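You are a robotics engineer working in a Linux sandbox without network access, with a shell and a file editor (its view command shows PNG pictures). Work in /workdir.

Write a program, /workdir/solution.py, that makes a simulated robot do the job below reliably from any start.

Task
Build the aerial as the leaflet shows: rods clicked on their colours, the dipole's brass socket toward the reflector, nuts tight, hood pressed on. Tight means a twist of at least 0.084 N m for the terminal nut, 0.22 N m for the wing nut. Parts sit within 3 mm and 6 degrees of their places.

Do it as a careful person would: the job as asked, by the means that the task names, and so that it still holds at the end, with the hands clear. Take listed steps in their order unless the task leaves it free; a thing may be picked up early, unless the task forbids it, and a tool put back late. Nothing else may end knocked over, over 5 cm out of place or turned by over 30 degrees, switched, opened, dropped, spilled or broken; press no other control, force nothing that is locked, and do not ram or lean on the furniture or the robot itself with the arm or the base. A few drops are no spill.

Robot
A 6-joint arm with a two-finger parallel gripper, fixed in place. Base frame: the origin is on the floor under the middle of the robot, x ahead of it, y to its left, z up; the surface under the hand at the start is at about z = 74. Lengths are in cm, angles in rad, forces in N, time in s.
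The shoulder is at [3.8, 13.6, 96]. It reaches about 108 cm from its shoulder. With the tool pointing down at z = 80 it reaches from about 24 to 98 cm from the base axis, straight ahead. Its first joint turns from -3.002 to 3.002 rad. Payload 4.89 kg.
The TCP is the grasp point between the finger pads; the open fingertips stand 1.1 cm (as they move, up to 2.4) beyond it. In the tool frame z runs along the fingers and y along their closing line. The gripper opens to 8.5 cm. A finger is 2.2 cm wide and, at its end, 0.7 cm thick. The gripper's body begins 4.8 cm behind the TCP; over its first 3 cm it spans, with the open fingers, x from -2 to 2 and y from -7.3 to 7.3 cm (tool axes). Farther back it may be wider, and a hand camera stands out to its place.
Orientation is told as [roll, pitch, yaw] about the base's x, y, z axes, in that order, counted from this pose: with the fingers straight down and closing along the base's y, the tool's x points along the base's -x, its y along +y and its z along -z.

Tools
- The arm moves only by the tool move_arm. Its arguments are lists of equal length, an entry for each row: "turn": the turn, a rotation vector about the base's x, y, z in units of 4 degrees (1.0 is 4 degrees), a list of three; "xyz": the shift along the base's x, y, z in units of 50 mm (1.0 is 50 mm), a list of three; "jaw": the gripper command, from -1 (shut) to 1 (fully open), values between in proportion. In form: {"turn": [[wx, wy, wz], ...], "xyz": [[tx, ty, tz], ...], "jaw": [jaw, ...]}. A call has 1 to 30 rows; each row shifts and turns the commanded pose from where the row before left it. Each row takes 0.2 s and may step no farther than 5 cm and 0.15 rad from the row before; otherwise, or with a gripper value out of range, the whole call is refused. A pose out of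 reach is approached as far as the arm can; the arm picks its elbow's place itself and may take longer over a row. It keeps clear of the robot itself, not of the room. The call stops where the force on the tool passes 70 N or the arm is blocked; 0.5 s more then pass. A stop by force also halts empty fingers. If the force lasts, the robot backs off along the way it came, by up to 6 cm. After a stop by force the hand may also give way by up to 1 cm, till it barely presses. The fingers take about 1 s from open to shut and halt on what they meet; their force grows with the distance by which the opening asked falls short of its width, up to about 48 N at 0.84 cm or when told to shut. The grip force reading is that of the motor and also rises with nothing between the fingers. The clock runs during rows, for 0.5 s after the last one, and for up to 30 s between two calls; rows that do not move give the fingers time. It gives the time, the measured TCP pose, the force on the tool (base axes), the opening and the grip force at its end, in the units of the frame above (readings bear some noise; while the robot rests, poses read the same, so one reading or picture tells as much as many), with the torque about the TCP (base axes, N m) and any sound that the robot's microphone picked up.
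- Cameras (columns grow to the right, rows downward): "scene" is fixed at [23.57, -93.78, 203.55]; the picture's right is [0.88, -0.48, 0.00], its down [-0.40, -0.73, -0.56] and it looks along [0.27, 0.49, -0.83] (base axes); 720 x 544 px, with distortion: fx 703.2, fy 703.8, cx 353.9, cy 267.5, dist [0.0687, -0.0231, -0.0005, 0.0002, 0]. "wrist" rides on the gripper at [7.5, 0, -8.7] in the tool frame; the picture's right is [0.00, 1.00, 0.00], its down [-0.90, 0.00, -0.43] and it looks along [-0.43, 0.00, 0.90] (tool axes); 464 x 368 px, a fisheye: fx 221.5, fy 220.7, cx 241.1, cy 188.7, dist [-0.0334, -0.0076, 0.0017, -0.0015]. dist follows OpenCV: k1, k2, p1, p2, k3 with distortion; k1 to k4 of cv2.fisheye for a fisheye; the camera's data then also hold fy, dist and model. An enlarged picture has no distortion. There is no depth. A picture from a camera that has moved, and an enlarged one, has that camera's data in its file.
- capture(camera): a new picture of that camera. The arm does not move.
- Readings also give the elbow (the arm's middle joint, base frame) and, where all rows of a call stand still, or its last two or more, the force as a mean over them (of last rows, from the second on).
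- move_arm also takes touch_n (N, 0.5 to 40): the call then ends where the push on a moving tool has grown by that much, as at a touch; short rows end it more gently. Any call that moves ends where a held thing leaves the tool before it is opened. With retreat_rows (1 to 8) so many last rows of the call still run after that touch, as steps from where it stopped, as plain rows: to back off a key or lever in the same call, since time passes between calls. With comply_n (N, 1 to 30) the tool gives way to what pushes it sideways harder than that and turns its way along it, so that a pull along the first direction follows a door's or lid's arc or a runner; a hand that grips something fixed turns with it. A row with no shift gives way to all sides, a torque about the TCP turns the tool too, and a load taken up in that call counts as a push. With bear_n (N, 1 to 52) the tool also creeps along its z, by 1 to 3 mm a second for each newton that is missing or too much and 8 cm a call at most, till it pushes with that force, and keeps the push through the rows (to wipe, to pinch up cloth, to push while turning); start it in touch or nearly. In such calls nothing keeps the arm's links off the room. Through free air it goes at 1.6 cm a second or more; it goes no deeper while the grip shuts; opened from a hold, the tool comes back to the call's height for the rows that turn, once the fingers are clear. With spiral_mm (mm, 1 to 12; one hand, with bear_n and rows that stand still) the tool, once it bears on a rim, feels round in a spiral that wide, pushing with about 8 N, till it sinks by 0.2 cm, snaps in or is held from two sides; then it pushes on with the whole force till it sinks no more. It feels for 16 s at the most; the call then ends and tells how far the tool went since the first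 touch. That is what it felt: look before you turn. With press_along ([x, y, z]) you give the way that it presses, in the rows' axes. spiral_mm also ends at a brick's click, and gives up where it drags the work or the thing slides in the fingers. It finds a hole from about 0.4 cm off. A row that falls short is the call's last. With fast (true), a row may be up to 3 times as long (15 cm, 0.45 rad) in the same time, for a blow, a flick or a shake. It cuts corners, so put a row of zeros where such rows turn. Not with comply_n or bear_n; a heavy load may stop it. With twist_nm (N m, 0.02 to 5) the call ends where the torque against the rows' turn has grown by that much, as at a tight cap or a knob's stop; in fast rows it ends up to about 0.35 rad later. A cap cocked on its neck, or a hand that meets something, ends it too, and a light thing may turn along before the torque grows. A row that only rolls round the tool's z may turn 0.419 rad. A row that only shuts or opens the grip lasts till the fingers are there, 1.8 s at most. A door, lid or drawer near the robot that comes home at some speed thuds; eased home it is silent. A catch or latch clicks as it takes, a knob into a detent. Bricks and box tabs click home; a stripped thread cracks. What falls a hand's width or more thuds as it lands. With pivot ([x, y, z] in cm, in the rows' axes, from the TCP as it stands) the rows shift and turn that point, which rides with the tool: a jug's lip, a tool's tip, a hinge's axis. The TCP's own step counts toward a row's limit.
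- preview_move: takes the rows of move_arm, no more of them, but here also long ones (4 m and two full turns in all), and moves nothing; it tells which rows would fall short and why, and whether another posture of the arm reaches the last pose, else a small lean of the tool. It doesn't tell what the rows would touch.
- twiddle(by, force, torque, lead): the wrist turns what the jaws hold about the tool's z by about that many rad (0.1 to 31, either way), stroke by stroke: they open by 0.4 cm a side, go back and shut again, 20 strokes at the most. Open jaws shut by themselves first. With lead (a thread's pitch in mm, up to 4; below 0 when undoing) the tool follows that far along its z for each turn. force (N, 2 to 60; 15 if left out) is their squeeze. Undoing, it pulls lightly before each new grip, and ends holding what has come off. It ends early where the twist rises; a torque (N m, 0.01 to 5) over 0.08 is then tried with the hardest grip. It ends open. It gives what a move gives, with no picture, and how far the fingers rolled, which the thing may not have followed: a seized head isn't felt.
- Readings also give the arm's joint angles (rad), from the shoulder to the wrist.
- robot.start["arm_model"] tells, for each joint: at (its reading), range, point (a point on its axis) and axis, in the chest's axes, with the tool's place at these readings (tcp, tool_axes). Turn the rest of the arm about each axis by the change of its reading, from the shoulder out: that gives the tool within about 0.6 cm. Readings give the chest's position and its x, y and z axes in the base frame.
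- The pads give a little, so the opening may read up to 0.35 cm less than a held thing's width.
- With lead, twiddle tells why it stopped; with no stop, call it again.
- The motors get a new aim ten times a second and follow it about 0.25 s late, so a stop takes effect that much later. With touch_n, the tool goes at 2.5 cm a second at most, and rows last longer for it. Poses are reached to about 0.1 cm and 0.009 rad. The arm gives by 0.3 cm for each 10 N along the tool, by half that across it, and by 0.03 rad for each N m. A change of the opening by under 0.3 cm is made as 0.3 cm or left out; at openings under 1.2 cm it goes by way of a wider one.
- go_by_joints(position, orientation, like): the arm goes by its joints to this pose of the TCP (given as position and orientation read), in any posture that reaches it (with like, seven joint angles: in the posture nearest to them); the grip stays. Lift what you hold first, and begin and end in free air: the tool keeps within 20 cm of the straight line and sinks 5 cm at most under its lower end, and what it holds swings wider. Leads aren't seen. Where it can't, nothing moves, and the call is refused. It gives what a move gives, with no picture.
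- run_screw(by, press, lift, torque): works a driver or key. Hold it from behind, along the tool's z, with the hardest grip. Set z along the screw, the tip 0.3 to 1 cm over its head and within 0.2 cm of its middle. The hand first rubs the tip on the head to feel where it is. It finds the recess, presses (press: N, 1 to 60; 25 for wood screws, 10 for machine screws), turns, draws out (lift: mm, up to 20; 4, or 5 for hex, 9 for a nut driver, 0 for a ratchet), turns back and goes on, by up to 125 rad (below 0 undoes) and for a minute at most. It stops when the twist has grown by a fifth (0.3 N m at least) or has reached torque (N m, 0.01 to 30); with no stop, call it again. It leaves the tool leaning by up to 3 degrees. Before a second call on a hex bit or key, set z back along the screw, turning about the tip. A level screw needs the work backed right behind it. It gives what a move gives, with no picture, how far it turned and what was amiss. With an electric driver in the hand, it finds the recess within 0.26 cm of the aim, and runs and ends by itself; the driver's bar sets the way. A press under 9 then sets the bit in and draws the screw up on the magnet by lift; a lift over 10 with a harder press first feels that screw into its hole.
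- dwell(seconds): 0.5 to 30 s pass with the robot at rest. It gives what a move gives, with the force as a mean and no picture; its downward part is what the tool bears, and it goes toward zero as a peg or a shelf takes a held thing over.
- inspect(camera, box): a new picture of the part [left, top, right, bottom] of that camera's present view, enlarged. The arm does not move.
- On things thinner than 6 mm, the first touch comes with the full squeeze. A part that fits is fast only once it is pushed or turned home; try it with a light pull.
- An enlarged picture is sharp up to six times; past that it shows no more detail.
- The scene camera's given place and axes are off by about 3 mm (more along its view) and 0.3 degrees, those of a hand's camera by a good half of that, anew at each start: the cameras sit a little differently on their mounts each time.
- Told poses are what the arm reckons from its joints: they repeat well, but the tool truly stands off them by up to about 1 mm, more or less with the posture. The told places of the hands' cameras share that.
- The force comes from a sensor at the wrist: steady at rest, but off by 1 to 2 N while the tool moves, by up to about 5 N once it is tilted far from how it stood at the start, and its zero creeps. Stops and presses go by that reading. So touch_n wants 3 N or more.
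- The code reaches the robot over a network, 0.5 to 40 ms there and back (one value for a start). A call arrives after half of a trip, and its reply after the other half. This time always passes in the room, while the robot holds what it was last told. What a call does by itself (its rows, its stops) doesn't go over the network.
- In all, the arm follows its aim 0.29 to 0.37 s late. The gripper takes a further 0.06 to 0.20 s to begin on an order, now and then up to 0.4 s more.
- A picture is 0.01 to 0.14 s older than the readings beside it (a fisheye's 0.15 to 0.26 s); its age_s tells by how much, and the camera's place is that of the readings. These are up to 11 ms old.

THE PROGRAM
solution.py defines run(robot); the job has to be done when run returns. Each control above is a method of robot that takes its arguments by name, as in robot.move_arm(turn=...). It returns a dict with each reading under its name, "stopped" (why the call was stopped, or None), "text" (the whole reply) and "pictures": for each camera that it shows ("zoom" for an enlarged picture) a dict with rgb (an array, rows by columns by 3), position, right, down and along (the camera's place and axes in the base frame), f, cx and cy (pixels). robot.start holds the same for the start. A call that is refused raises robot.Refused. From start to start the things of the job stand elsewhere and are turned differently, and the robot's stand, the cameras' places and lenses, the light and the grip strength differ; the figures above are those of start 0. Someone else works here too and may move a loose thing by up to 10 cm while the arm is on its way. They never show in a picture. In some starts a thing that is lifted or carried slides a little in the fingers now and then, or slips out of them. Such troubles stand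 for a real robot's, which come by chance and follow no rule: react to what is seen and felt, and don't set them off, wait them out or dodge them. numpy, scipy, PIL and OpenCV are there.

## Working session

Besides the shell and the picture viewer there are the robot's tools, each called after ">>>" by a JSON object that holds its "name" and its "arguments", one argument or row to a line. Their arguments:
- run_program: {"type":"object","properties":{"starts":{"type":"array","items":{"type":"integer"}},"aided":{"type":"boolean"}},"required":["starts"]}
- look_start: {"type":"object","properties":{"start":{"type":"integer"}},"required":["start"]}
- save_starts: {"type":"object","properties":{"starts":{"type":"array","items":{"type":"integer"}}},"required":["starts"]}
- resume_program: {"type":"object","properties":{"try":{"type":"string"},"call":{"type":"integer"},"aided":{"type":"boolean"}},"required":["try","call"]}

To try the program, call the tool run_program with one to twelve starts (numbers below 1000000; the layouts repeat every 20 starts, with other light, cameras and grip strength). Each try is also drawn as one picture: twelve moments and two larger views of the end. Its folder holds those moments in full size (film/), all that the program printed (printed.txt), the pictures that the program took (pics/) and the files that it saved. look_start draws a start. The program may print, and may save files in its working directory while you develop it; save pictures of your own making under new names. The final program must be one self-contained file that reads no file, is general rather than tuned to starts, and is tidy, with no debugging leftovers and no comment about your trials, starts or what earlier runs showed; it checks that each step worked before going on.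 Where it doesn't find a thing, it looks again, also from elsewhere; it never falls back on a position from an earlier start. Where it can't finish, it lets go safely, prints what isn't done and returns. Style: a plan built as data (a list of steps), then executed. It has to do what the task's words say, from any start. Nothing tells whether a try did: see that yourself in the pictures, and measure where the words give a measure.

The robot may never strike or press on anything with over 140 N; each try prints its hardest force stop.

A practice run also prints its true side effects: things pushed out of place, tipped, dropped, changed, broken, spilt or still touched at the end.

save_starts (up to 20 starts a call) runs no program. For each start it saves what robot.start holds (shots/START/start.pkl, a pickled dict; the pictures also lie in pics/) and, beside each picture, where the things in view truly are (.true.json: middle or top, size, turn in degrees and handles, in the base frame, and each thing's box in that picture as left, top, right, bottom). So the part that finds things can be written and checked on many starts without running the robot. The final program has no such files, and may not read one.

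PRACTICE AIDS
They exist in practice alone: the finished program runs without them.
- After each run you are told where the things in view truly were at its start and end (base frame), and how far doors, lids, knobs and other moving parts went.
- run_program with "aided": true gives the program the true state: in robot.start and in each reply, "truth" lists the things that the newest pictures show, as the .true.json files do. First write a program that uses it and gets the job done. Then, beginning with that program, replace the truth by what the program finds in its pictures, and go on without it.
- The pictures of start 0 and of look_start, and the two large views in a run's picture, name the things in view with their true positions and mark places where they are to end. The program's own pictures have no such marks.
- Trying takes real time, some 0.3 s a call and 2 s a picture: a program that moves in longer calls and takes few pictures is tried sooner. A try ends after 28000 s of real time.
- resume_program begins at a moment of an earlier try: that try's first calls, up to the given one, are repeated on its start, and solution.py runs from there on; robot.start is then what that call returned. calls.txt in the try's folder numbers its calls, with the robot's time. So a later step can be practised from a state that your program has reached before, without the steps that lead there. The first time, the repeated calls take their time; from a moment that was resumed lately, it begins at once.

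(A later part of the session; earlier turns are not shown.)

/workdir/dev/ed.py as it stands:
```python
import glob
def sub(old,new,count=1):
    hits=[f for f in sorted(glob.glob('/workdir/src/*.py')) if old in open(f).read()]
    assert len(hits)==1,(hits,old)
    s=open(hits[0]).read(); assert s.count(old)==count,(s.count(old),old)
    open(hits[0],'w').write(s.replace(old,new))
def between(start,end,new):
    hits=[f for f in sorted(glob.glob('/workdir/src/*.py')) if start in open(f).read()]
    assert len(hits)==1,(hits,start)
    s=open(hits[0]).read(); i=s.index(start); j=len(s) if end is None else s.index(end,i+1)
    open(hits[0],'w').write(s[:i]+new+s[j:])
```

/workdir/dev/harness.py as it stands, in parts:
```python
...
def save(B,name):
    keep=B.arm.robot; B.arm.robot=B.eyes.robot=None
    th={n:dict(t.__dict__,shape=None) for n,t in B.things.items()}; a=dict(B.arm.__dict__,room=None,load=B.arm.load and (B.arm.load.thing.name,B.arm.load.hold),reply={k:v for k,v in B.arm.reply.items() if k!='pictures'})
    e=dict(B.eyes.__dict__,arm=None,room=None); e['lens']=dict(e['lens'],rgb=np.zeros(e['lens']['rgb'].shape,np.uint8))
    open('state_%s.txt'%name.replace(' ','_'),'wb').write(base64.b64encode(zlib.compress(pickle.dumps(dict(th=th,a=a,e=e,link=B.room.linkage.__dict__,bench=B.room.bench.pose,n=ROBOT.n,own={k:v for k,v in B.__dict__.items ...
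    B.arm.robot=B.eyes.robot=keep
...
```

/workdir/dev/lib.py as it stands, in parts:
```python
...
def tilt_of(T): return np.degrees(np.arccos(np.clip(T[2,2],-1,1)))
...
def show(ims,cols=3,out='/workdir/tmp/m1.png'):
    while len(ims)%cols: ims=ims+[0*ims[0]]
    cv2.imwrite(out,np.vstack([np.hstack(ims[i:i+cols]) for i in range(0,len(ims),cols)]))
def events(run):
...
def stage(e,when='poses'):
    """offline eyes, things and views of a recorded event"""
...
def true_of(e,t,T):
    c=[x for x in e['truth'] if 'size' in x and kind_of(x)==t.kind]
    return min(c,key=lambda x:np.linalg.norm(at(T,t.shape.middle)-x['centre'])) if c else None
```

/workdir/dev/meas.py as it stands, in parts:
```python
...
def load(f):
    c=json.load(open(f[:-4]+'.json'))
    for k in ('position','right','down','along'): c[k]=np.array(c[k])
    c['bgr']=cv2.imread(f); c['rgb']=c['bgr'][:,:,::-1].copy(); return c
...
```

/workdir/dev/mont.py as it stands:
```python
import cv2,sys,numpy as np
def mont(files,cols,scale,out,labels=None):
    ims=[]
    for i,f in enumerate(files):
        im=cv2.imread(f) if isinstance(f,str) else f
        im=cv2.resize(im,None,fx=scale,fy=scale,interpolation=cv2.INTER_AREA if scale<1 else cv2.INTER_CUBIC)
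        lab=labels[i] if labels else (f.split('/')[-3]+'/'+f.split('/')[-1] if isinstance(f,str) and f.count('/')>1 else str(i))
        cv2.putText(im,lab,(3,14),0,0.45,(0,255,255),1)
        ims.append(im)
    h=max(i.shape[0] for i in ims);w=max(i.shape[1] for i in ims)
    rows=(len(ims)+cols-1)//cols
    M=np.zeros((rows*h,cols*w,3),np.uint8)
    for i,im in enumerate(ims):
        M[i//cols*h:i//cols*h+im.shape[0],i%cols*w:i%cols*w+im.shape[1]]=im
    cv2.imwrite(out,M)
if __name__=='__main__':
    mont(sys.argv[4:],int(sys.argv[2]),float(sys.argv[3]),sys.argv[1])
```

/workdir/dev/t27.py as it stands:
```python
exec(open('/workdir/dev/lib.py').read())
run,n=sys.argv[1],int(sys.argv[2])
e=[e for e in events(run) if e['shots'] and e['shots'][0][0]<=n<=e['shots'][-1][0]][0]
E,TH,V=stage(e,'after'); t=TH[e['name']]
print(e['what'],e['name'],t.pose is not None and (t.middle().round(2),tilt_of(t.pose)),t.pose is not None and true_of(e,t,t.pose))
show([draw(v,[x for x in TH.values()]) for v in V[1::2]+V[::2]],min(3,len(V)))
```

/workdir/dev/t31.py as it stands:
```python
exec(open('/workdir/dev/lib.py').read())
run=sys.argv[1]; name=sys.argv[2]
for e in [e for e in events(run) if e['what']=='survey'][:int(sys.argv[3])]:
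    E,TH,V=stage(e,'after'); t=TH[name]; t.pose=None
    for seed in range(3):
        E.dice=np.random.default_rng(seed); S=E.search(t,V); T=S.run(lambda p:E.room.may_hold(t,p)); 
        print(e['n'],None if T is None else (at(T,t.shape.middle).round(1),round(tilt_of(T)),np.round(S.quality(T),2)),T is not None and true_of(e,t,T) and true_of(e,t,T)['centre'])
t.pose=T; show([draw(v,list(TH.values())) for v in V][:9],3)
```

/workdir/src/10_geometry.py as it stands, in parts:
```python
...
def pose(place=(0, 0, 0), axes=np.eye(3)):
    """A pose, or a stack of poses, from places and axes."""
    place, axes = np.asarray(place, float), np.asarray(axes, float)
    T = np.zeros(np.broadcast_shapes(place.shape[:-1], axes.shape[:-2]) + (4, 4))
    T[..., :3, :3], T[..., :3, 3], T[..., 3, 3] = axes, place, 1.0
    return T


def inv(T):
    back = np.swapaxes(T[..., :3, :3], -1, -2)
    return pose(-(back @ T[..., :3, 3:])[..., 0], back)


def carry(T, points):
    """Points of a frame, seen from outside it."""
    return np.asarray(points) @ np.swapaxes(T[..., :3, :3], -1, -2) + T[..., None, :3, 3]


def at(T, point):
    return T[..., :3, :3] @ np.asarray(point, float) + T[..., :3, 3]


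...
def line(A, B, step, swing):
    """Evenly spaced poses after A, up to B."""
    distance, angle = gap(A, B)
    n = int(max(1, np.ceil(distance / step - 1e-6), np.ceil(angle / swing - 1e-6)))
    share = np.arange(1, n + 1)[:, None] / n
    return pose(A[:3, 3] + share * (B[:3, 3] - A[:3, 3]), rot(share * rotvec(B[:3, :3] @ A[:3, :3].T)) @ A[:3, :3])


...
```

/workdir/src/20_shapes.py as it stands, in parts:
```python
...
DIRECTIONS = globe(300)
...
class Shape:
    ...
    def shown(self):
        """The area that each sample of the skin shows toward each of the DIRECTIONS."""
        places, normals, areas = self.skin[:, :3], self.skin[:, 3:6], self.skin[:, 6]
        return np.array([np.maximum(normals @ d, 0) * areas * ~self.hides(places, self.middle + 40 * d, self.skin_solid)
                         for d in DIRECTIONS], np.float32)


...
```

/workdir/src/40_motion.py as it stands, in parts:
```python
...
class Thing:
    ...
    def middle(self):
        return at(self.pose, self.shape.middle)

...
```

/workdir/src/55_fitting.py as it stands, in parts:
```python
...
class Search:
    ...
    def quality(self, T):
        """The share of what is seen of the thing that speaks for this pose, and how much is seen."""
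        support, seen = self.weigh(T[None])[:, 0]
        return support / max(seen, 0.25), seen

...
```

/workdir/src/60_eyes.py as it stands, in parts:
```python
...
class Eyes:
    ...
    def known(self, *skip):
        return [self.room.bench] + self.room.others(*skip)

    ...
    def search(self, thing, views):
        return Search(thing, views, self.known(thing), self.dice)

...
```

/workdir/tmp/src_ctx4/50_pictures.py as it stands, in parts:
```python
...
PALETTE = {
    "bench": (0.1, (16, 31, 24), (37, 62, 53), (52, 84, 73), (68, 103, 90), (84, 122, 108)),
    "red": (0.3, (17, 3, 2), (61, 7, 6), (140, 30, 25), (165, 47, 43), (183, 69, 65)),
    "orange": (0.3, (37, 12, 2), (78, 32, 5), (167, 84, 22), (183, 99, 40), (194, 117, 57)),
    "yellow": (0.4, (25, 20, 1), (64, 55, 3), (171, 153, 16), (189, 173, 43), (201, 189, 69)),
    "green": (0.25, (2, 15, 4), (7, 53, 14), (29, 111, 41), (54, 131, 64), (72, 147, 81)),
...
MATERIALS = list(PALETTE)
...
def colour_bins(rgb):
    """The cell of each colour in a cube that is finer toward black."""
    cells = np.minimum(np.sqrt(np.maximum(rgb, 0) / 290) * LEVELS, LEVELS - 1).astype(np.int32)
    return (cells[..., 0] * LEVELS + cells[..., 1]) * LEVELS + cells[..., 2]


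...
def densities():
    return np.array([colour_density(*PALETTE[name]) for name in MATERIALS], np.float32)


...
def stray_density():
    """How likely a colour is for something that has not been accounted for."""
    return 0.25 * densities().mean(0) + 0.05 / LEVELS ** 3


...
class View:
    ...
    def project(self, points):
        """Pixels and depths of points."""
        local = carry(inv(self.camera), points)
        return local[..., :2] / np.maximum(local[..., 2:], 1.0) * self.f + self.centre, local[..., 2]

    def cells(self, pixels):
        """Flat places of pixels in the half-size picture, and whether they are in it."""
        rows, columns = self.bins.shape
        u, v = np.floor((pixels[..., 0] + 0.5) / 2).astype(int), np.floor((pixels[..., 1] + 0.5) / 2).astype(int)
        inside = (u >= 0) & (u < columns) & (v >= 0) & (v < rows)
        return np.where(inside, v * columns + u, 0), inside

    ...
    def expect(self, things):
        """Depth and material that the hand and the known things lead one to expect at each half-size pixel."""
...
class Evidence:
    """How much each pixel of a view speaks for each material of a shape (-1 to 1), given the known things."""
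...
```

```bash
cd /workdir && timeout 100 python3 dev/t27.py runs/039_start68 228 && cp tmp/m1.png tmp/m2.png && timeout 100 python3 dev/t27.py runs/039_start68 145; grep -h -A3 "pick wing nut" runs/03[5-9]*/log.txt | grep -v "move_arm\|in_hand\|^--\|study" | cut -c1-130
```

```text
study wing nut False False
study reflector (array([ 74.54, -44.79,  75.  ]), np.float64(0.05141742922406023)) {'name': 'reflector bar', 'centre': [75.3, -45.2, 75.0], 'size': [1.8, 24.0, 2.0], 'yaw': 56.0, 'tilt': 0, 'foot_top_z': [74.0, 76.0]}
 195 pick wing nut w3.70 lean 10/51 hold [-0.19 -0.00 1.91] out [0.0 0.0 3.0] to [50.2 -35.3 74.3] tilt 28
 201   gripped 3.71
 216 pick wing nut w3.70 lean 0/0 hold [-0.00 0.00 2.25] out [0.0 0.0 3.0] to [66.3 12.8 80.8] tilt 0
 222   gripped 3.71
 245 pick wing nut w3.70 lean 10/51 hold [0.00 -0.00 1.91] out [0.0 0.0 3.0] to [38.8 -28.6 74.3] tilt 28
 251   gripped 3.71
 275 pick wing nut w3.70 lean 50/41 hold [-0.29 -0.00 2.30] out [0.0 0.0 3.0] to [38.8 -28.6 74.3] tilt 28
 281   gripped 3.71
 297 pick wing nut w3.70 lean 0/0 hold [-0.00 0.00 2.25] out [0.0 0.0 3.0] to [56.2 7.9 80.8] tilt 0
 303   gripped 3.67
 528 pick wing nut w3.70 lean 9/51 hold [0.19 -0.00 1.91] out [0.0 0.0 3.0] to [44.6 -23.3 74.3] tilt 28
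 534   gripped 3.72
 550 pick wing nut w3.70 lean 0/0 hold [0.00 -0.00 2.25] out [0.0 -0.0 3.0] to [61.2 12.9 80.8] tilt 0
 556   gripped 3.72
 206 pick wing nut w3.70 lean 14/46 hold [-0.05 -0.00 1.96] out [0.0 -0.0 3.0] to [66.5 -37.1 74.3] tilt 28
 212   gripped 3.72
 229 pick wing nut w3.70 lean 0/0 hold [0.00 -0.00 2.25] out [0.0 0.0 3.0] to [81.3 37.7 80.7] tilt 0
 235   gripped 3.69
 167 pick wing nut w3.70 lean 9/51 hold [-0.25 -0.00 1.91] out [0.0 0.0 3.0] to [48.0 -40.4 74.3] tilt 28
 173   gripped 3.72
 188 pick wing nut w3.70 lean 0/0 hold [0.00 -0.00 2.25] out [0.0 0.0 3.0] to [61.4 7.8 80.8] tilt 0
 194   gripped 3.67
 172 pick wing nut w3.70 lean 9/51 hold [0.19 0.00 1.91] out [-0.0 0.0 3.0] to [52.8 -32.6 74.3] tilt 28
 178   gripped 3.72
 193 pick wing nut w3.70 lean 0/0 hold [0.00 -0.00 2.25] out [-0.0 0.0 3.0] to [66.4 7.8 80.8] tilt 0
 199   gripped 3.68
 174 pick wing nut w3.70 lean 9/51 hold [0.00 -0.00 1.91] out [-0.0 0.0 3.0] to [40.0 -39.6 74.3] tilt 28
 180   gripped 3.72
 196 pick wing nut w3.70 lean 0/0 hold [0.00 -0.00 2.25] out [-0.0 0.0 3.0] to [56.3 7.7 80.6] tilt 0
 202   gripped 3.68
 133 pick wing nut w3.70 lean 45/26 hold [-1.20 -0.00 1.58] out [1.5 0.4 2.6] to [60.6 -35.2 74.9] tilt 108
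 139   gripped 3.72
 155 pick wing nut w3.70 lean 49/41 hold [0.35 -0.00 2.30] out [0.0 0.0 3.0] to [59.4 -34.9 74.3] tilt 28
 161   gripped 3.72
 177 pick wing nut w3.70 lean 0/0 hold [-0.00 0.00 2.25] out [0.0 0.0 3.0] to [71.4 37.8 80.8] tilt 0
 183   gripped 3.72
 192 pick wing nut w3.70 lean 24/36 hold [0.13 0.00 2.14] out [0.0 -0.0 3.0] to [83.4 12.1 74.3] tilt 28
 198   gripped 3.72
 200 SETBACK the wing nut slipped out of the fingers op [3.72, 3.68, 2.8, 2.8]
 237 pick wing nut w3.70 lean 0/0 hold [-0.00 0.00 2.45] out [0.0 -0.0 3.0] to [45.0 41.8 80.7] tilt 0
 243   gripped 3.72
 187 pick wing nut w1.68 lean 0/18 hold [1.08 -0.01 2.33] out [0.0 0.0 3.0] to [41.3 -35.4 74.9] tilt 108
 194 SETBACK the fingers did not close on the wing nut as they should op [2.68, 0.8, 2.72, 2.68]
 203 pick wing nut w1.68 lean 11/19 hold [-0.72 0.01 2.31] out [0.0 0.0 3.0] to [41.6 -35.2 74.9] tilt 108
 210 SETBACK the fingers did not close on the wing nut as they should op [2.64, 0.8, 2.68, 2.68]
 219 pick wing nut w1.68 lean 21/19 hold [-0.72 -0.01 2.31] out [-0.0 -0.0 3.0] to [41.3 -35.4 74.9] tilt 108
 226 SETBACK the fingers did not close on the wing nut as they should op [2.72, 0.84, 2.72, 2.72]
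 256 identify missing []
1019 pick wing nut w3.70 lean 0/11 hold [1.26 0.00 1.72] out [0.0 0.0 3.0] to [41.3 -47.4 74.9] tilt 108
1022   still_there wing nut False
1022 SETBACK the wing nut has moved op [None, 4.71, 4.71, None]
1022 === done False screw_on wing nut t 1321.0 cpu 102
 151 pick wing nut w3.70 lean 9/51 hold [0.19 0.00 1.91] out [0.0 -0.0 3.0] to [39.0 -33.6 74.3] tilt 28
 157   gripped 3.71
 172 pick wing nut w3.70 lean 0/0 hold [-0.00 0.00 2.25] out [-0.0 0.0 3.0] to [56.3 7.7 80.7] tilt 0
 178   gripped 3.67
```

View /workdir/tmp/m2.png

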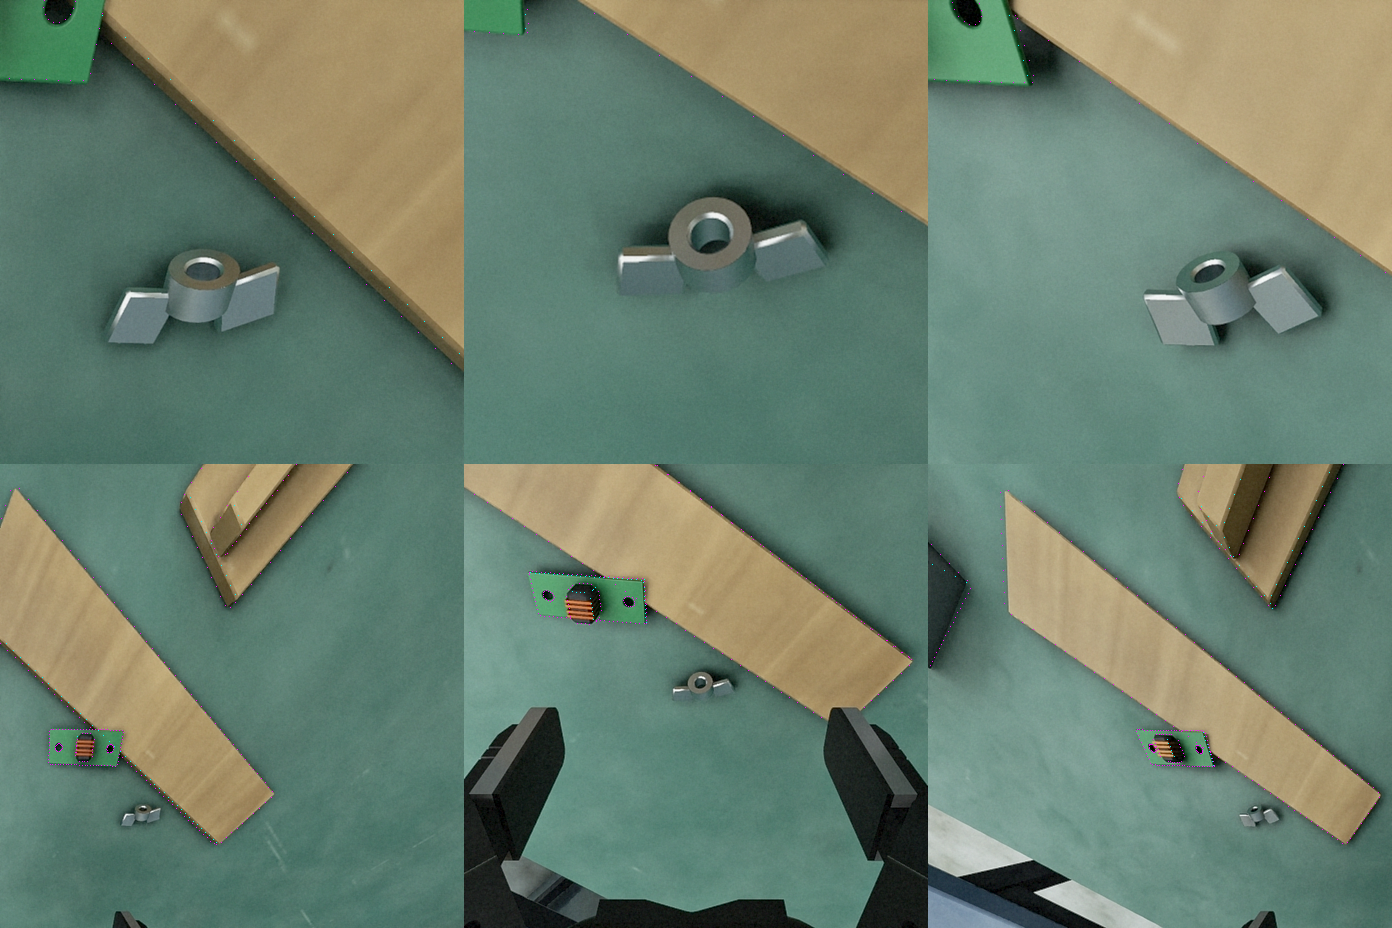

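View /workdir/tmp/m1.png

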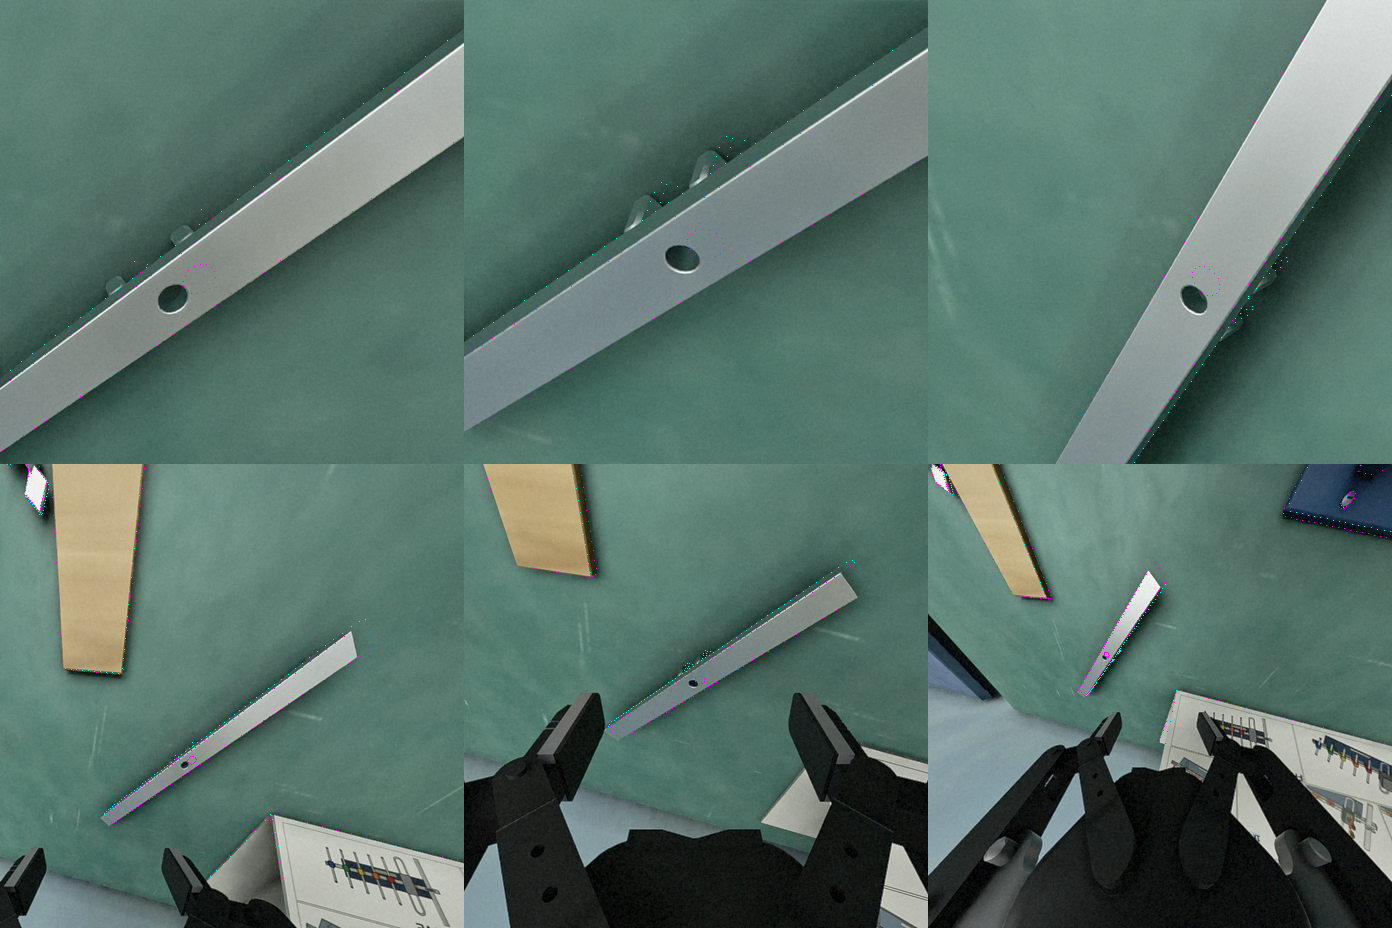

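```bash
cd /workdir && cat src/50_pictures.py; cat > dev/t33.py <<'E'
exec(open('/workdir/dev/lib.py').read())
run=sys.argv[1]
for e in [e for e in events(run) if e['what']=='study' and e['name']==sys.argv[2] and int(sys.argv[3])<=e['n']<=int(sys.argv[4])]:
    E,TH,V=stage(e,'poses'); t=TH[e['name']]; wide,close=V[::2],V[1::2]; before=t.middle(); tr=true_of(e,t,t.pose)
    print(e['n'],'before',before.round(1),round(tilt_of(t.pose)),'true',tr and (tr['centre'],tr['tilt']),'q before wide',np.round(E.search(t,wide).quality(t.pose),2),'after',e['after'][t.name] is not None and at(e['after'][t.name],t.shape.middle).round(1))
    for nm,vs in(('wide',wide),('close',close)):
        S=E.search(t,vs); T=S.run(lambda p:np.linalg.norm(p-before,axis=-1)<16); print('   ',nm,T is not None and (at(T,t.shape.middle).round(1),round(tilt_of(T)),np.round(S.quality(T),2)))
E
timeout 250 python3 dev/t33.py runs/039_start68 "wing nut" 200 400
```

```text
# ---------------------------------------------------------------- pictures

# Each material: how much its colour scatters, then its colours from deep shade to full light.
PALETTE = {
    "bench": (0.1, (16, 31, 24), (37, 62, 53), (52, 84, 73), (68, 103, 90), (84, 122, 108)),
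    "red": (0.3, (17, 3, 2), (61, 7, 6), (140, 30, 25), (165, 47, 43), (183, 69, 65)),
    "orange": (0.3, (37, 12, 2), (78, 32, 5), (167, 84, 22), (183, 99, 40), (194, 117, 57)),
    "yellow": (0.4, (25, 20, 1), (64, 55, 3), (171, 153, 16), (189, 173, 43), (201, 189, 69)),
    "green": (0.25, (2, 15, 4), (7, 53, 14), (29, 111, 41), (54, 131, 64), (72, 147, 81)),
    "blue": (0.25, (1, 5, 13), (5, 19, 53), (27, 61, 128), (48, 82, 151), (67, 98, 162)),
    "navy": (0.16, (2, 6, 12), (8, 18, 31), (24, 42, 62), (38, 58, 82), (53, 72, 94)),
    "black": (0.1, (2, 3, 3), (5, 7, 6), (19, 21, 21), (50, 54, 52), (95, 105, 97)),
    "brass": (0.3, (13, 13, 0), (31, 32, 3), (89, 67, 7), (198, 169, 46), (230, 213, 69)),
    "wood": (0.1, (22, 18, 7), (62, 51, 28), (123, 104, 65), (153, 133, 88), (171, 153, 105)),
    "grey": (0.1, (17, 23, 21), (33, 40, 37), (103, 112, 111), (131, 142, 141), (150, 160, 158)),
    "metal": (0.1, (19, 34, 33), (69, 80, 74), (128, 139, 130), (211, 224, 214), (238, 251, 246)),
    "paper": (0.1, (18, 26, 29), (61, 65, 57), (148, 155, 140), (173, 181, 165), (189, 194, 179)),
    "circuit": (0.16, (8, 38, 17), (19, 71, 35), (29, 93, 49), (55, 115, 72), (67, 135, 86)),
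    "core": (0.5, (2, 3, 1), (5, 6, 3), (37, 22, 15), (126, 63, 31), (193, 117, 58)),
}
MATERIALS = list(PALETTE)
SHADE_RANKS = (0.0, 0.12, 0.5, 0.88, 1.0)
BENCH_GREEN = np.array([55, 88, 76])
LEVELS = 56


def colour_bins(rgb):
    """The cell of each colour in a cube that is finer toward black."""
    cells = np.minimum(np.sqrt(np.maximum(rgb, 0) / 290) * LEVELS, LEVELS - 1).astype(np.int32)
    return (cells[..., 0] * LEVELS + cells[..., 1]) * LEVELS + cells[..., 2]


def colour_density(scatter, *shades, n=100000):
    """How likely a material is to show each cell of the colour cube."""
    dice = np.random.default_rng(0)
    light = dice.random(n)
    roots = np.array([np.interp(light, SHADE_RANKS, channel) for channel in np.sqrt(shades).T]).T
    blur = scatter * np.exp(0.4 * dice.normal(size=(n, 1))) * (dice.normal(size=(n, 3)) + 1.5 * dice.normal(size=(n, 1)))
    counts = np.bincount(colour_bins(np.maximum(roots + blur, 0) ** 2), minlength=LEVELS ** 3)
    return gaussian_filter(counts.reshape((LEVELS,) * 3) / n, 0.5).ravel()


@functools.cache
def densities():
    return np.array([colour_density(*PALETTE[name]) for name in MATERIALS], np.float32)


@functools.cache
def stray_density():
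    """How likely a colour is for something that has not been accounted for."""
    return 0.25 * densities().mean(0) + 0.05 / LEVELS ** 3


@functools.cache
def hand_shape(opening):
    """The part of the hand that the wrist camera sees, in the tool's frame."""
    tip, y = fingertip(opening), opening / 2
    spans = [(1.2, y - 0.06, y + 0.85, tip - 3.9, tip + 0.1), (0.9, y + 0.6, y + 1.45, tip - 3.9, tip - 0.5),
             (1.6, y - 0.2, y + 3.3, tip - 6, tip - 3.7), (2.1, 0, 7.5, -10, -4.0)]
    return Shape([box("black", both(x), (s * y0, s * y1), (z0, z1)) for x, y0, y1, z0, z1 in spans for s in both(1)], spacing=9)


def camera_of(picture):
    return pose(picture["position"], np.c_[picture["right"], picture["down"], picture["along"]])


class View:
    """An enlarged picture of the wrist camera. Colours are weighed at half its size, edges are sought in full."""

    def __init__(self, picture, tool, opening):
        self.picture, self.tool, self.opening = picture, tool, opening
        self.rgb, self.f, self.centre = picture["rgb"], picture["f"], np.array([picture["cx"], picture["cy"]])
        self.told = inv(tool) @ camera_of(picture)
        self.small = cv2.resize(self.rgb, None, fx=0.5, fy=0.5, interpolation=cv2.INTER_AREA)
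        self.adjust(pose(), np.ones(3))

    def adjust(self, correction, gains):
        """Applies the correction of the camera's mount and the white balance."""
        self.camera = self.tool @ correction @ self.told
        glare = self.small.min(-1, keepdims=True) > 230
        self.eye, self.bins = self.camera[:3, 3], colour_bins(np.where(glare, PALETTE["metal"][-1], self.small * gains))
        self.smooth = cv2.GaussianBlur(np.sqrt(self.rgb * gains / 255 + 0.02).astype(np.float32), (0, 0), 0.9)
        self.layers = {}

    def project(self, points):
        """Pixels and depths of points."""
        local = carry(inv(self.camera), points)
        return local[..., :2] / np.maximum(local[..., 2:], 1.0) * self.f + self.centre, local[..., 2]

    def cells(self, pixels):
        """Flat places of pixels in the half-size picture, and whether they are in it."""
        rows, columns = self.bins.shape
        u, v = np.floor((pixels[..., 0] + 0.5) / 2).astype(int), np.floor((pixels[..., 1] + 0.5) / 2).astype(int)
        inside = (u >= 0) & (u < columns) & (v >= 0) & (v < rows)
        return np.where(inside, v * columns + u, 0), inside

    def grid(self):
        v, u = 2.0 * np.indices(self.bins.shape) + 0.5
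        return np.stack([(u - self.centre[0]) / self.f, (v - self.centre[1]) / self.f, np.ones_like(u)], -1)

    def floor(self, height=0.0):
        """Where each half-size pixel meets a level at this height above the bench."""
        rays = self.grid @ self.camera[:3, :3].T
        return self.eye + rays * (BENCH_Z + height - self.eye[2]) / np.minimum(rays[..., 2:], -0.05)

    def layer(self, shape, T):
        """Windows of the half-size picture with the depth at which each solid of a shape is seen, and its material."""
        key = id(shape), T.tobytes()
        if key not in self.layers:
            local, windows = inv(T) @ self.camera, []
            for i, corners in enumerate(shape.corners):
                pixels, depth = self.project(carry(T, corners))
                low, high = np.clip([pixels.min(0) / 2, pixels.max(0) / 2 + 2], 0, self.bins.shape[::-1]).astype(int)
                if (high > low).all() and depth.max() > 1:
                    window = np.s_[low[1]:high[1], low[0]:high[0]]
                    rays = self.grid[window]
                    enter, leave = shape.spans(local[:3, 3], rays.reshape(-1, 3) @ local[:3, :3].T, slice(i, i + 1))
                    seen = np.where((leave > enter) & (enter > 0), enter, np.inf).reshape(rays.shape[:2])
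                    windows.append((window, seen, MATERIALS.index(shape.solids[i].colour)))
            self.layers[key] = windows
        return self.layers[key]

    def expect(self, things):
        """Depth and material that the hand and the known things lead one to expect at each half-size pixel."""
        depth, material = np.full(self.bins.shape, np.inf, np.float32), np.zeros(self.bins.shape, int)
        for shape, T in [(hand_shape(round(self.opening, 1)), self.tool)] + [(t.shape, t.pose) for t in things]:
            for window, seen, index in self.layer(shape, T):
                material[window][seen < depth[window]] = index
                depth[window] = np.minimum(depth[window], seen)
        return depth, material


class Evidence:
    """How much each pixel of a view speaks for each material of a shape (-1 to 1), given the known things."""

    def __init__(self, view, shape, known):
        self.view, self.shape = view, shape
        depth, material = view.expect(known)
        self.depth = cv2.erode(depth, np.ones((3, 3))).ravel()
        kernel = np.ones((5, 5))
        near = [cv2.erode(material.astype(np.uint8), kernel), cv2.dilate(material.astype(np.uint8), kernel), material]
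        expected = np.max([densities()[m, view.bins] for m in near], 0) + stray_density()[view.bins]
        self.colours = sorted({s.colour for s in shape.solids}, key=[s.colour for s in shape.solids].index)
        likely = np.array([densities()[MATERIALS.index(c), view.bins] for c in self.colours])
        self.maps = ((likely - expected) / (likely + expected) * np.isfinite(depth)).reshape(len(self.colours), -1)
        self.colour_of = np.array([self.colours.index(s.colour) for s in shape.solids])[shape.skin_solid]
        self.shiny = np.array([s.colour == "metal" for s in shape.solids])[shape.skin_solid]

    def weigh(self, poses, some=slice(None)):
        """For each pose, the area that speaks for it less that against it, and the whole area seen."""
        shape, view = self.shape, self.view
        result = np.zeros((2, len(poses)))
        pixels, depth = view.project(at(poses, shape.middle))
        reach = 1.4 * shape.radius * view.f / np.maximum(depth, 1)[:, None]
        near = ((pixels > -reach) & (pixels < len(view.rgb) + reach)).all(-1)
        if near.any():
            poses = poses[near]
            areas = shape.shown[:, some][np.argmax((at(inv(poses), view.eye) - shape.middle) @ DIRECTIONS.T, -1)]
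            local = carry((inv(view.camera) @ poses).astype(np.float32), shape.skin[some, :3].astype(np.float32))
            cells, inside = view.cells(local[..., :2] / np.maximum(local[..., 2:], 1) * view.f + view.centre.astype(np.float32))
            areas = areas * (inside & (local[..., 2] < self.depth[cells] + 0.3))
            if self.shiny.any():
                upward = poses[:, 2, :3] @ shape.skin[some, 3:6].T
                areas = areas * np.where(self.shiny[some], np.clip(2.5 * upward - 0.2, 0, 1), 1)
            result[:, near] = (areas * self.maps[self.colour_of[some], cells]).sum(-1), areas.sum(-1)
        return result

    def spots(self, height):
        """Places on the bench where the shape's main material shows, each with the area that it stands for."""
        strong = cv2.blur(self.maps[0].reshape(self.view.bins.shape), (3, 3)) > 0.3
        places = self.view.floor(height)[strong]
        return places, np.square(places - self.view.eye).sum(-1) * (2 / self.view.f) ** 2
212 before [ 61.  -62.3  74.6] 91 true ([61.5, -62.3, 74.7], 90) q before wide [0.53 2.22] after [ 61.3 -62.3  74.6]
    wide (array([ 61.3, -62.3,  74.7]), 90, array([0.85, 2.24]))
    close (array([ 61.4, -62.4,  74.7]), 89, array([0.85, 2.2 ]))
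228 before [ 61.3 -62.3  74.6] 90 true ([62.2, -62.6, 74.6], 120) q before wide [-0.3   2.22] after False
    wide (array([ 61.6, -62.4,  74.8]), 0, array([0.27, 1.39]))
    close (array([ 55.1, -59.1,  80.7]), 120, array([0.06, 0.03]))
258 before [ 35.9 -68.   76.9] 58 true ([62.2, -62.6, 74.6], 120) q before wide [-0.66  2.49] after False
    wide (array([ 41.6, -79.3,  82.3]), 78, array([0., 0.]))
    close (array([ 34.7, -66.9,  74.9]), 0, array([0.38, 0.2 ]))
288 before [ 36.6 -68.4  76.8] 36 true ([62.2, -62.6, 74.6], 120) q before wide [-0.66  2.48] after False
    wide (array([ 45.2, -79.3,  77.8]), 180, array([0., 0.]))
    close (array([ 38.7, -66.1,  74.9]), 168, array([0.33, 0.13]))
318 before [ 36.7 -63.8  77.8] 60 true ([62.2, -62.6, 74.6], 120) q before wide [-0.65  2.23] after False
    wide (array([ 50.6, -62.6,  83.5]), 44, array([0., 0.]))
    close (array([ 30.7, -65.7,  80.2]), 90, array([0.04, 0.01]))
348 before [ 62.  -62.4  74.7] 130 true ([62.2, -62.6, 74.6], 120) q before wide [0.23 2.04] after False
    wide (array([ 62.8, -73.9,  83.2]), 103, array([0., 0.]))
    close (array([ 57.7, -56.1,  75.1]), 44, array([0., 0.]))
```

```bash
cd /workdir && cat > dev/t34.py <<'E'
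exec(open('/workdir/dev/lib.py').read())
ims=[]
for run,n in [a.split(':') for a in sys.argv[1:]]:
    n=int(n); e=[e for e in events('runs/'+run) if e['shots'] and e['shots'][0][0]<=n<=e['shots'][-1][0]][0]
    E,TH,V=stage(e,'poses'); t=TH[e['name'] or 'reflector']; print(e['gains'])
    V=[v for v in V if v.n==n]
    for v in V:
        ev=Evidence(v,t.shape,E.known(t)); m=ev.maps[0].reshape(v.bins.shape)
        ims+=[np.clip(v.rgb*e['gains'],0,255).astype(np.uint8)[...,::-1],cv2.resize(np.dstack([np.clip(-m,0,1)*120,np.clip(m,0,1)*255,np.clip(m,0,1)*255]).astype(np.uint8),v.rgb.shape[1::-1],interpolation=0)]
show(ims,4); np.save('tmp/ims.npy',np.array(ims))
E
timeout 100 python3 dev/t34.py 039_start68:229 039_start68:232 039_start68:235 039_start68:146; grep -n inspect runs/039_start68/calls.txt | sed -n '95,125p' | tr '\n' ' '
```

```text
[0.87301587 0.89795918 0.88372093]
[0.87301587 0.89795918 0.88372093]
[0.87301587 0.89795918 0.88372093]
[0.87301587 0.89795918 0.88372093]
200:200 278.9 s inspect 202:202 280.7 s inspect 203:203 280.8 s inspect 206:206 287.6 s inspect 212:212 298.4 s inspect 213:213 298.4 s inspect 215:215 300.3 s inspect 216:216 300.3 s inspect 218:218 302.2 s inspect 219:219 302.2 s inspect 222:222 308.2 s inspect 228:228 317.8 s inspect 229:229 317.8 s inspect 231:231 319.7 s inspect 232:232 319.7 s inspect 234:234 321.6 s inspect 235:235 321.6 s inspect 238:238 327.1 s inspect 240:240 329.4 s inspect 242:242 331.7 s inspect 244:244 334.1 s inspect 246:246 336.6 s inspect 248:248 339.5 s inspect 250:250 342.0 s inspect 252:252 344.4 s inspect 254:254 346.9 s inspect 256:256 349.4 s inspect 258:258 353.6 s inspect 259:259 353.6 s inspect 261:261 355.5 s inspect 262:262 355.6 s inspect 
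```

View /workdir/tmp/m1.png

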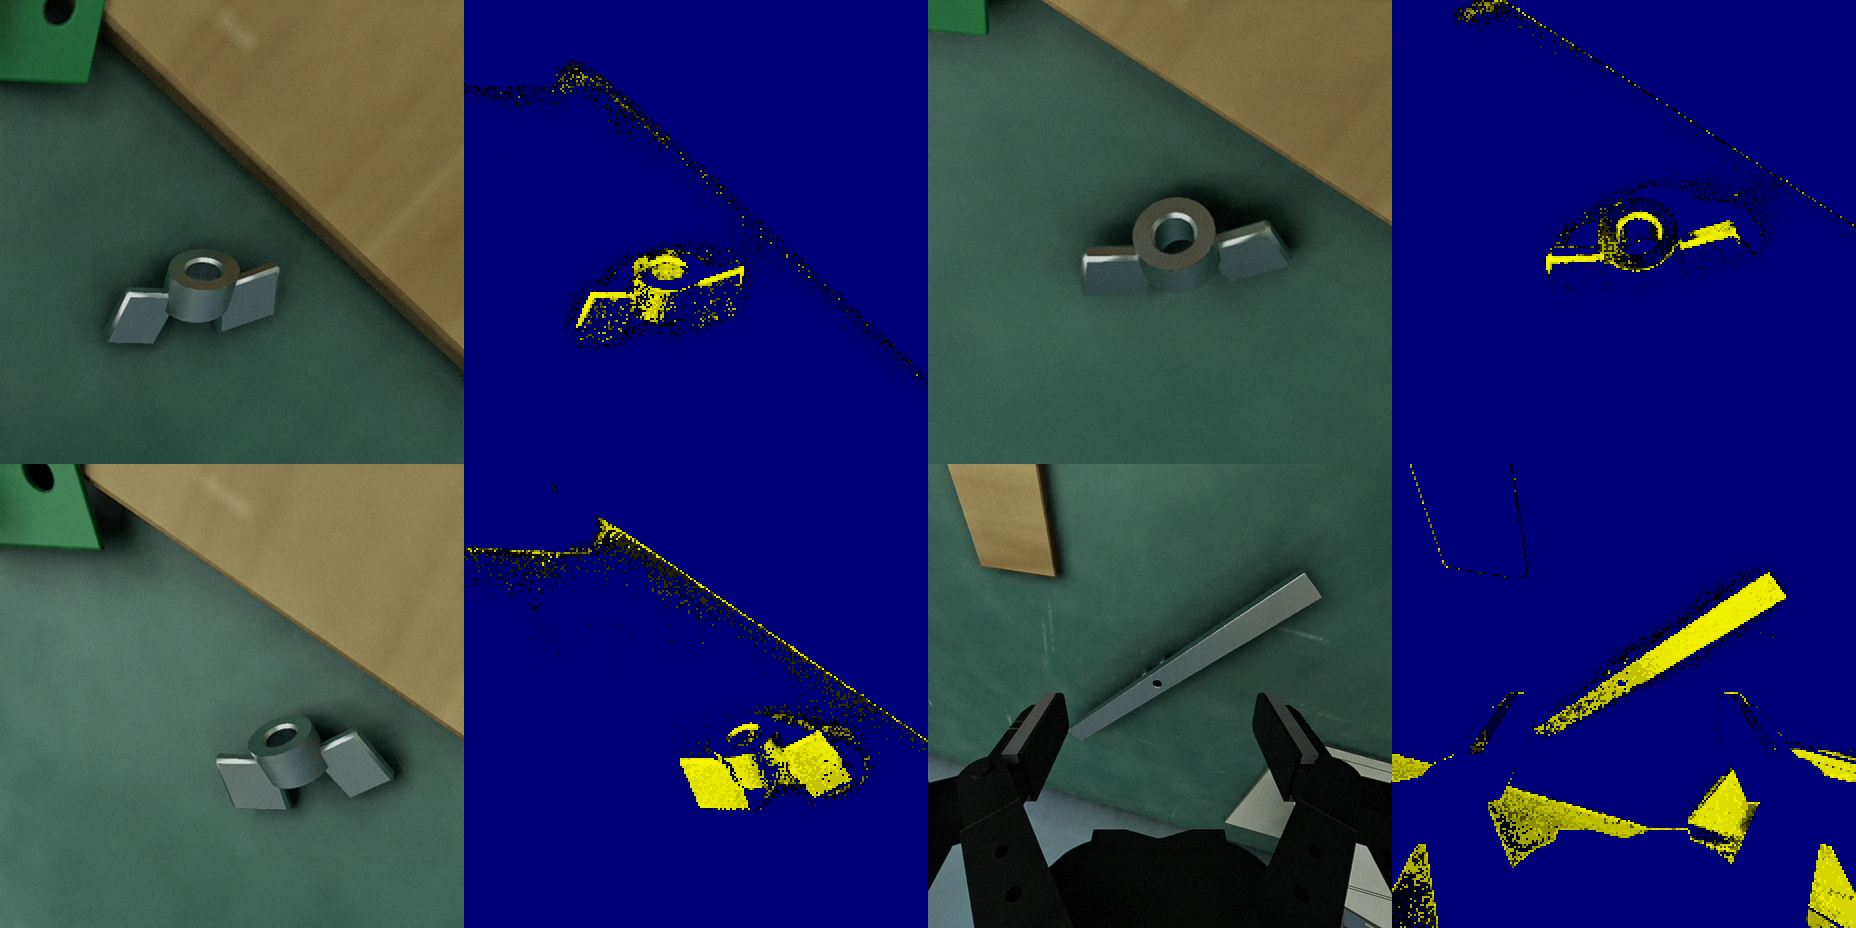

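```bash
cd /workdir && ls -d runs/*/events.pkl | wc -l; cat > dev/t35.py <<'E'
exec(open('/workdir/dev/lib.py').read())
out=[]
for run in sorted(os.path.dirname(f) for f in glob.glob('runs/03[5-9]*/events.pkl')):
    if not os.path.isdir(run+'/pics'): continue
    for e in events(run):
        if e['what']!='study' or not e['result'] or None in e['files'] or e['name'] not in('wing nut','first nut','second nut','reflector'): continue
        E,TH,V=stage(e,'after'); t=TH[e['name']]; tr=true_of(e,t,t.pose)
        if tr and np.linalg.norm(t.middle()-tr['centre'])>.3: continue
        for v in V[1::2]:
            sh=t.shape; P=carry(t.pose,sh.skin[:,:3]); up=np.clip(2.5*(sh.skin[:,3:6]@t.pose[2,:3])-.2,0,1)
            a=sh.shown[np.argmax((at(inv(t.pose),v.eye)-sh.middle)@DIRECTIONS.T)]*up
            px,dep=v.project(P); c,ins=v.cells(px); d,m=v.expect(E.known(t)); a=a*(ins&(dep<d.ravel()[c]+.3))
            if a.sum()<=0: continue
            pick=np.random.default_rng(0).choice(len(a),200,p=a/a.sum())
            d2,m2=v.expect(E.known()); B=np.flatnonzero((cv2.dilate(m2.astype(np.uint8),np.ones((7,7)))==0)&np.isfinite(d2)); B=np.random.default_rng(0).choice(B,400)
            out.append((run,e['n'],t.kind,v.small.reshape(-1,3)[c[pick]]*e['gains'],v.small.reshape(-1,3)[B]*e['gains']))
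pickle.dump(out,open('tmp/metal.pkl','wb')); print(len(out))
E
timeout 500 python3 dev/t35.py; cat > dev/t36.py <<'E'
exec(open('/workdir/dev/lib.py').read())
D=pickle.load(open('tmp/metal.pkl','rb')); M=np.concatenate([d[3] for d in D]); B=np.concatenate([d[4] for d in D])
im=np.full((700,1400,3),255,np.uint8)
for X_,col in((B[::5],(0,160,0)),(M,(0,0,200))):
    r=np.sqrt(X_); l=r.mean(1)
    for k,(a,b) in enumerate(((1,0),(2,1))):
        for x,y in zip(l*42+k*700,350-(r[:,a]-r[:,b])*110): cv2.circle(im,(int(x),int(y)),0,col,-1)
for name,col in(('metal',(255,0,0)),('bench',(0,0,0)),('navy',(200,200,0))):
    r=np.sqrt(PALETTE[name][1:]); l=r.mean(1)
    for k,(a,b) in enumerate(((1,0),(2,1))): cv2.polylines(im,[np.c_[l*42+k*700,350-(r[:,a]-r[:,b])*110].astype(np.int32)],False,col,2)
cv2.line(im,(0,350),(1400,350),(128,128,128)); cv2.imwrite('tmp/m1.png',im)
E
timeout 100 python3 dev/t36.py
```

```text
10
294
```

View /workdir/tmp/m1.png

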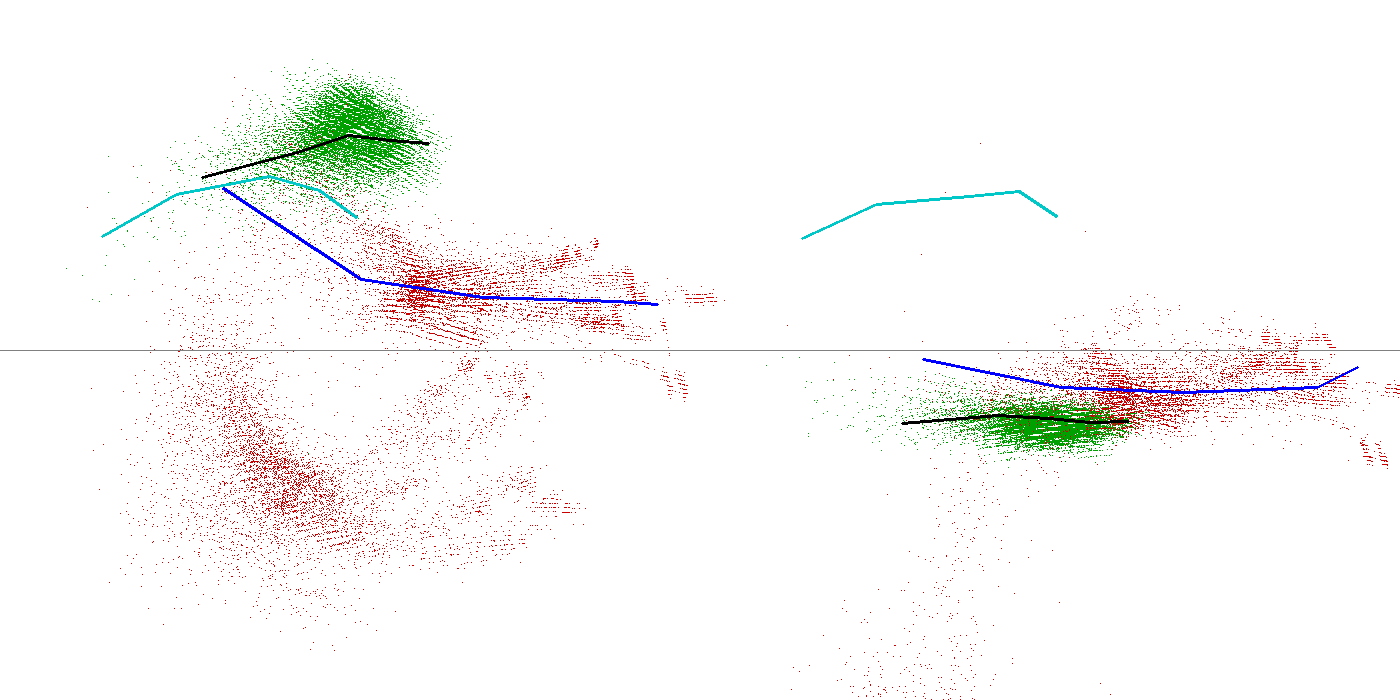

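```bash
cd /workdir && cat > dev/t36.py <<'E'
exec(open('/workdir/dev/lib.py').read())
D=pickle.load(open('tmp/metal.pkl','rb')); ims=np.load('tmp/ims.npy')[...,::-1]
extra=[ims[0][300:335,122:160].reshape(-1,3),ims[2][262:290,160:205].reshape(-1,3),ims[2][215:235,210:225].reshape(-1,3),ims[6][250:262,160:172].reshape(-1,3)]
print([x.mean(0).round() for x in extra])
def ev(px,name):
    b=colour_bins(np.where(px.min(-1,keepdims=True)>230*.88,PALETTE['metal'][-1],px)); l=densities()[MATERIALS.index(name),b]; e=densities()[0,b]+stray_density()[b]; return (l-e)/(l+e)
base=dict(PALETTE)
for name,kinds,ss in(('metal',('wing nut','reflector'),(.1,.16,.22,.3,.4)),('brass',('nut',),(.3,.4,.5))):
  for s in ss:
   for shades in [base[name][1:]]+([((19,30,30),(68,79,76),(128,139,134),(211,224,218),(238,251,246))] if name=='metal' else []):
    PALETTE.update(base); PALETTE[name]=(s,*shades); densities.cache_clear(); stray_density.cache_clear()
    m=np.array([ev(d[3],name).mean() for d in D if d[2] in kinds]); b=np.array([(ev(d[4],name)>0).mean() for d in D])
    print(name,s,'mean %.2f'%m.mean(),'low',np.percentile(m,[0,5,20]).round(2),'bench false %.4f max %.3f'%(b.mean(),b.max()),[ev(x.astype(float),name).mean().round(2) for x in extra])
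E
timeout 300 python3 dev/t36.py
```

```text
[array([72., 92., 93.]), array([52., 74., 73.]), array([72., 75., 62.]), array([73., 91., 93.])]
metal 0.1 mean 0.83 low [-0.02  0.64  0.75] bench false 0.0058 max 0.113 [np.float32(-0.37), np.float32(-0.87), np.float32(-0.27), np.float32(0.19)]
metal 0.1 mean 0.78 low [-0.01  0.45  0.69] bench false 0.0027 max 0.083 [np.float32(-0.1), np.float32(-0.83), np.float32(-0.68), np.float32(0.45)]
metal 0.16 mean 0.84 low [0.15 0.7  0.79] bench false 0.0047 max 0.095 [np.float32(-0.13), np.float32(-0.79), np.float32(0.31), np.float32(0.36)]
metal 0.16 mean 0.81 low [0.16 0.59 0.71] bench false 0.0026 max 0.092 [np.float32(0.1), np.float32(-0.75), np.float32(-0.08), np.float32(0.53)]
metal 0.22 mean 0.84 low [0.25 0.69 0.8 ] bench false 0.0042 max 0.098 [np.float32(0.01), np.float32(-0.73), np.float32(0.57), np.float32(0.46)]
metal 0.22 mean 0.82 low [0.27 0.65 0.75] bench false 0.0028 max 0.092 [np.float32(0.22), np.float32(-0.71), np.float32(0.32), np.float32(0.59)]
metal 0.3 mean 0.83 low [0.3  0.67 0.78] bench false 0.0038 max 0.098 [np.float32(0.11), np.float32(-0.66), np.float32(0.7), np.float32(0.52)]
metal 0.3 mean 0.82 low [0.32 0.64 0.76] bench false 0.0027 max 0.092 [np.float32(0.28), np.float32(-0.64), np.float32(0.56), np.float32(0.61)]
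metal 0.4 mean 0.81 low [0.29 0.63 0.76] bench false 0.0037 max 0.095 [np.float32(0.18), np.float32(-0.65), np.float32(0.73), np.float32(0.54)]
metal 0.4 mean 0.80 low [0.32 0.62 0.74] bench false 0.0034 max 0.092 [np.float32(0.3), np.float32(-0.62), np.float32(0.64), np.float32(0.61)]
brass 0.3 mean 0.88 low [0.47 0.73 0.85] bench false 0.0000 max 0.003 [np.float32(-1.0), np.float32(-1.0), np.float32(-0.99), np.float32(-1.0)]
brass 0.4 mean 0.91 low [0.67 0.84 0.89] bench false 0.0001 max 0.020 [np.float32(-1.0), np.float32(-1.0), np.float32(-1.0), np.float32(-1.0)]
brass 0.5 mean 0.92 low [0.76 0.87 0.9 ] bench false 0.0001 max 0.005 [np.float32(-1.0), np.float32(-1.0), np.float32(-1.0), np.float32(-1.0)]
```

```bash
cd /workdir && python3 - <<'E'
import sys; sys.path.insert(0,'dev')
from ed import *
sub('"metal": (0.1, (19, 34, 33), (69, 80, 74), (128, 139, 130), (211, 224, 214), (238, 251, 246))','"metal": (0.3, (19, 30, 30), (60, 73, 71), (122, 134, 129), (211, 224, 218), (238, 251, 246))')
sub('"brass": (0.3,','"brass": (0.42,')
E
timeout 250 python3 dev/t33.py runs/039_start68 "wing nut" 220 230;timeout 250 python3 dev/t33.py runs/039_start68 "wing nut" 340 350; timeout 200 python3 dev/t31.py runs/039_start61 reflector 1
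```

```text
228 before [ 61.3 -62.3  74.6] 90 true ([62.2, -62.6, 74.6], 120) q before wide [-0.16  2.22] after False
    wide (array([ 62. , -62.6,  74.6]), 121, array([0.43, 2.45]))
    close (array([ 62.1, -62.6,  74.6]), 120, array([0.3 , 2.52]))
348 before [ 62.  -62.4  74.7] 130 true ([62.2, -62.6, 74.6], 120) q before wide [0.31 2.04] after False
    wide (array([ 48.1, -68.2,  74.8]), 147, array([0.48, 0.87]))
    close (array([ 62.1, -62.6,  74.6]), 120, array([0.28, 2.23]))
137 (array([75.7, 59.2, 78.1]), 180, array([0., 0.])) [30.6, 43.6, 80.3]
137 (array([81.7, 56.8, 77.6]), 0, array([0., 0.])) [30.6, 43.6, 80.3]
137 (array([88.9, 50.3, 77.1]), 122, array([0., 0.])) [30.6, 43.6, 80.3]
```

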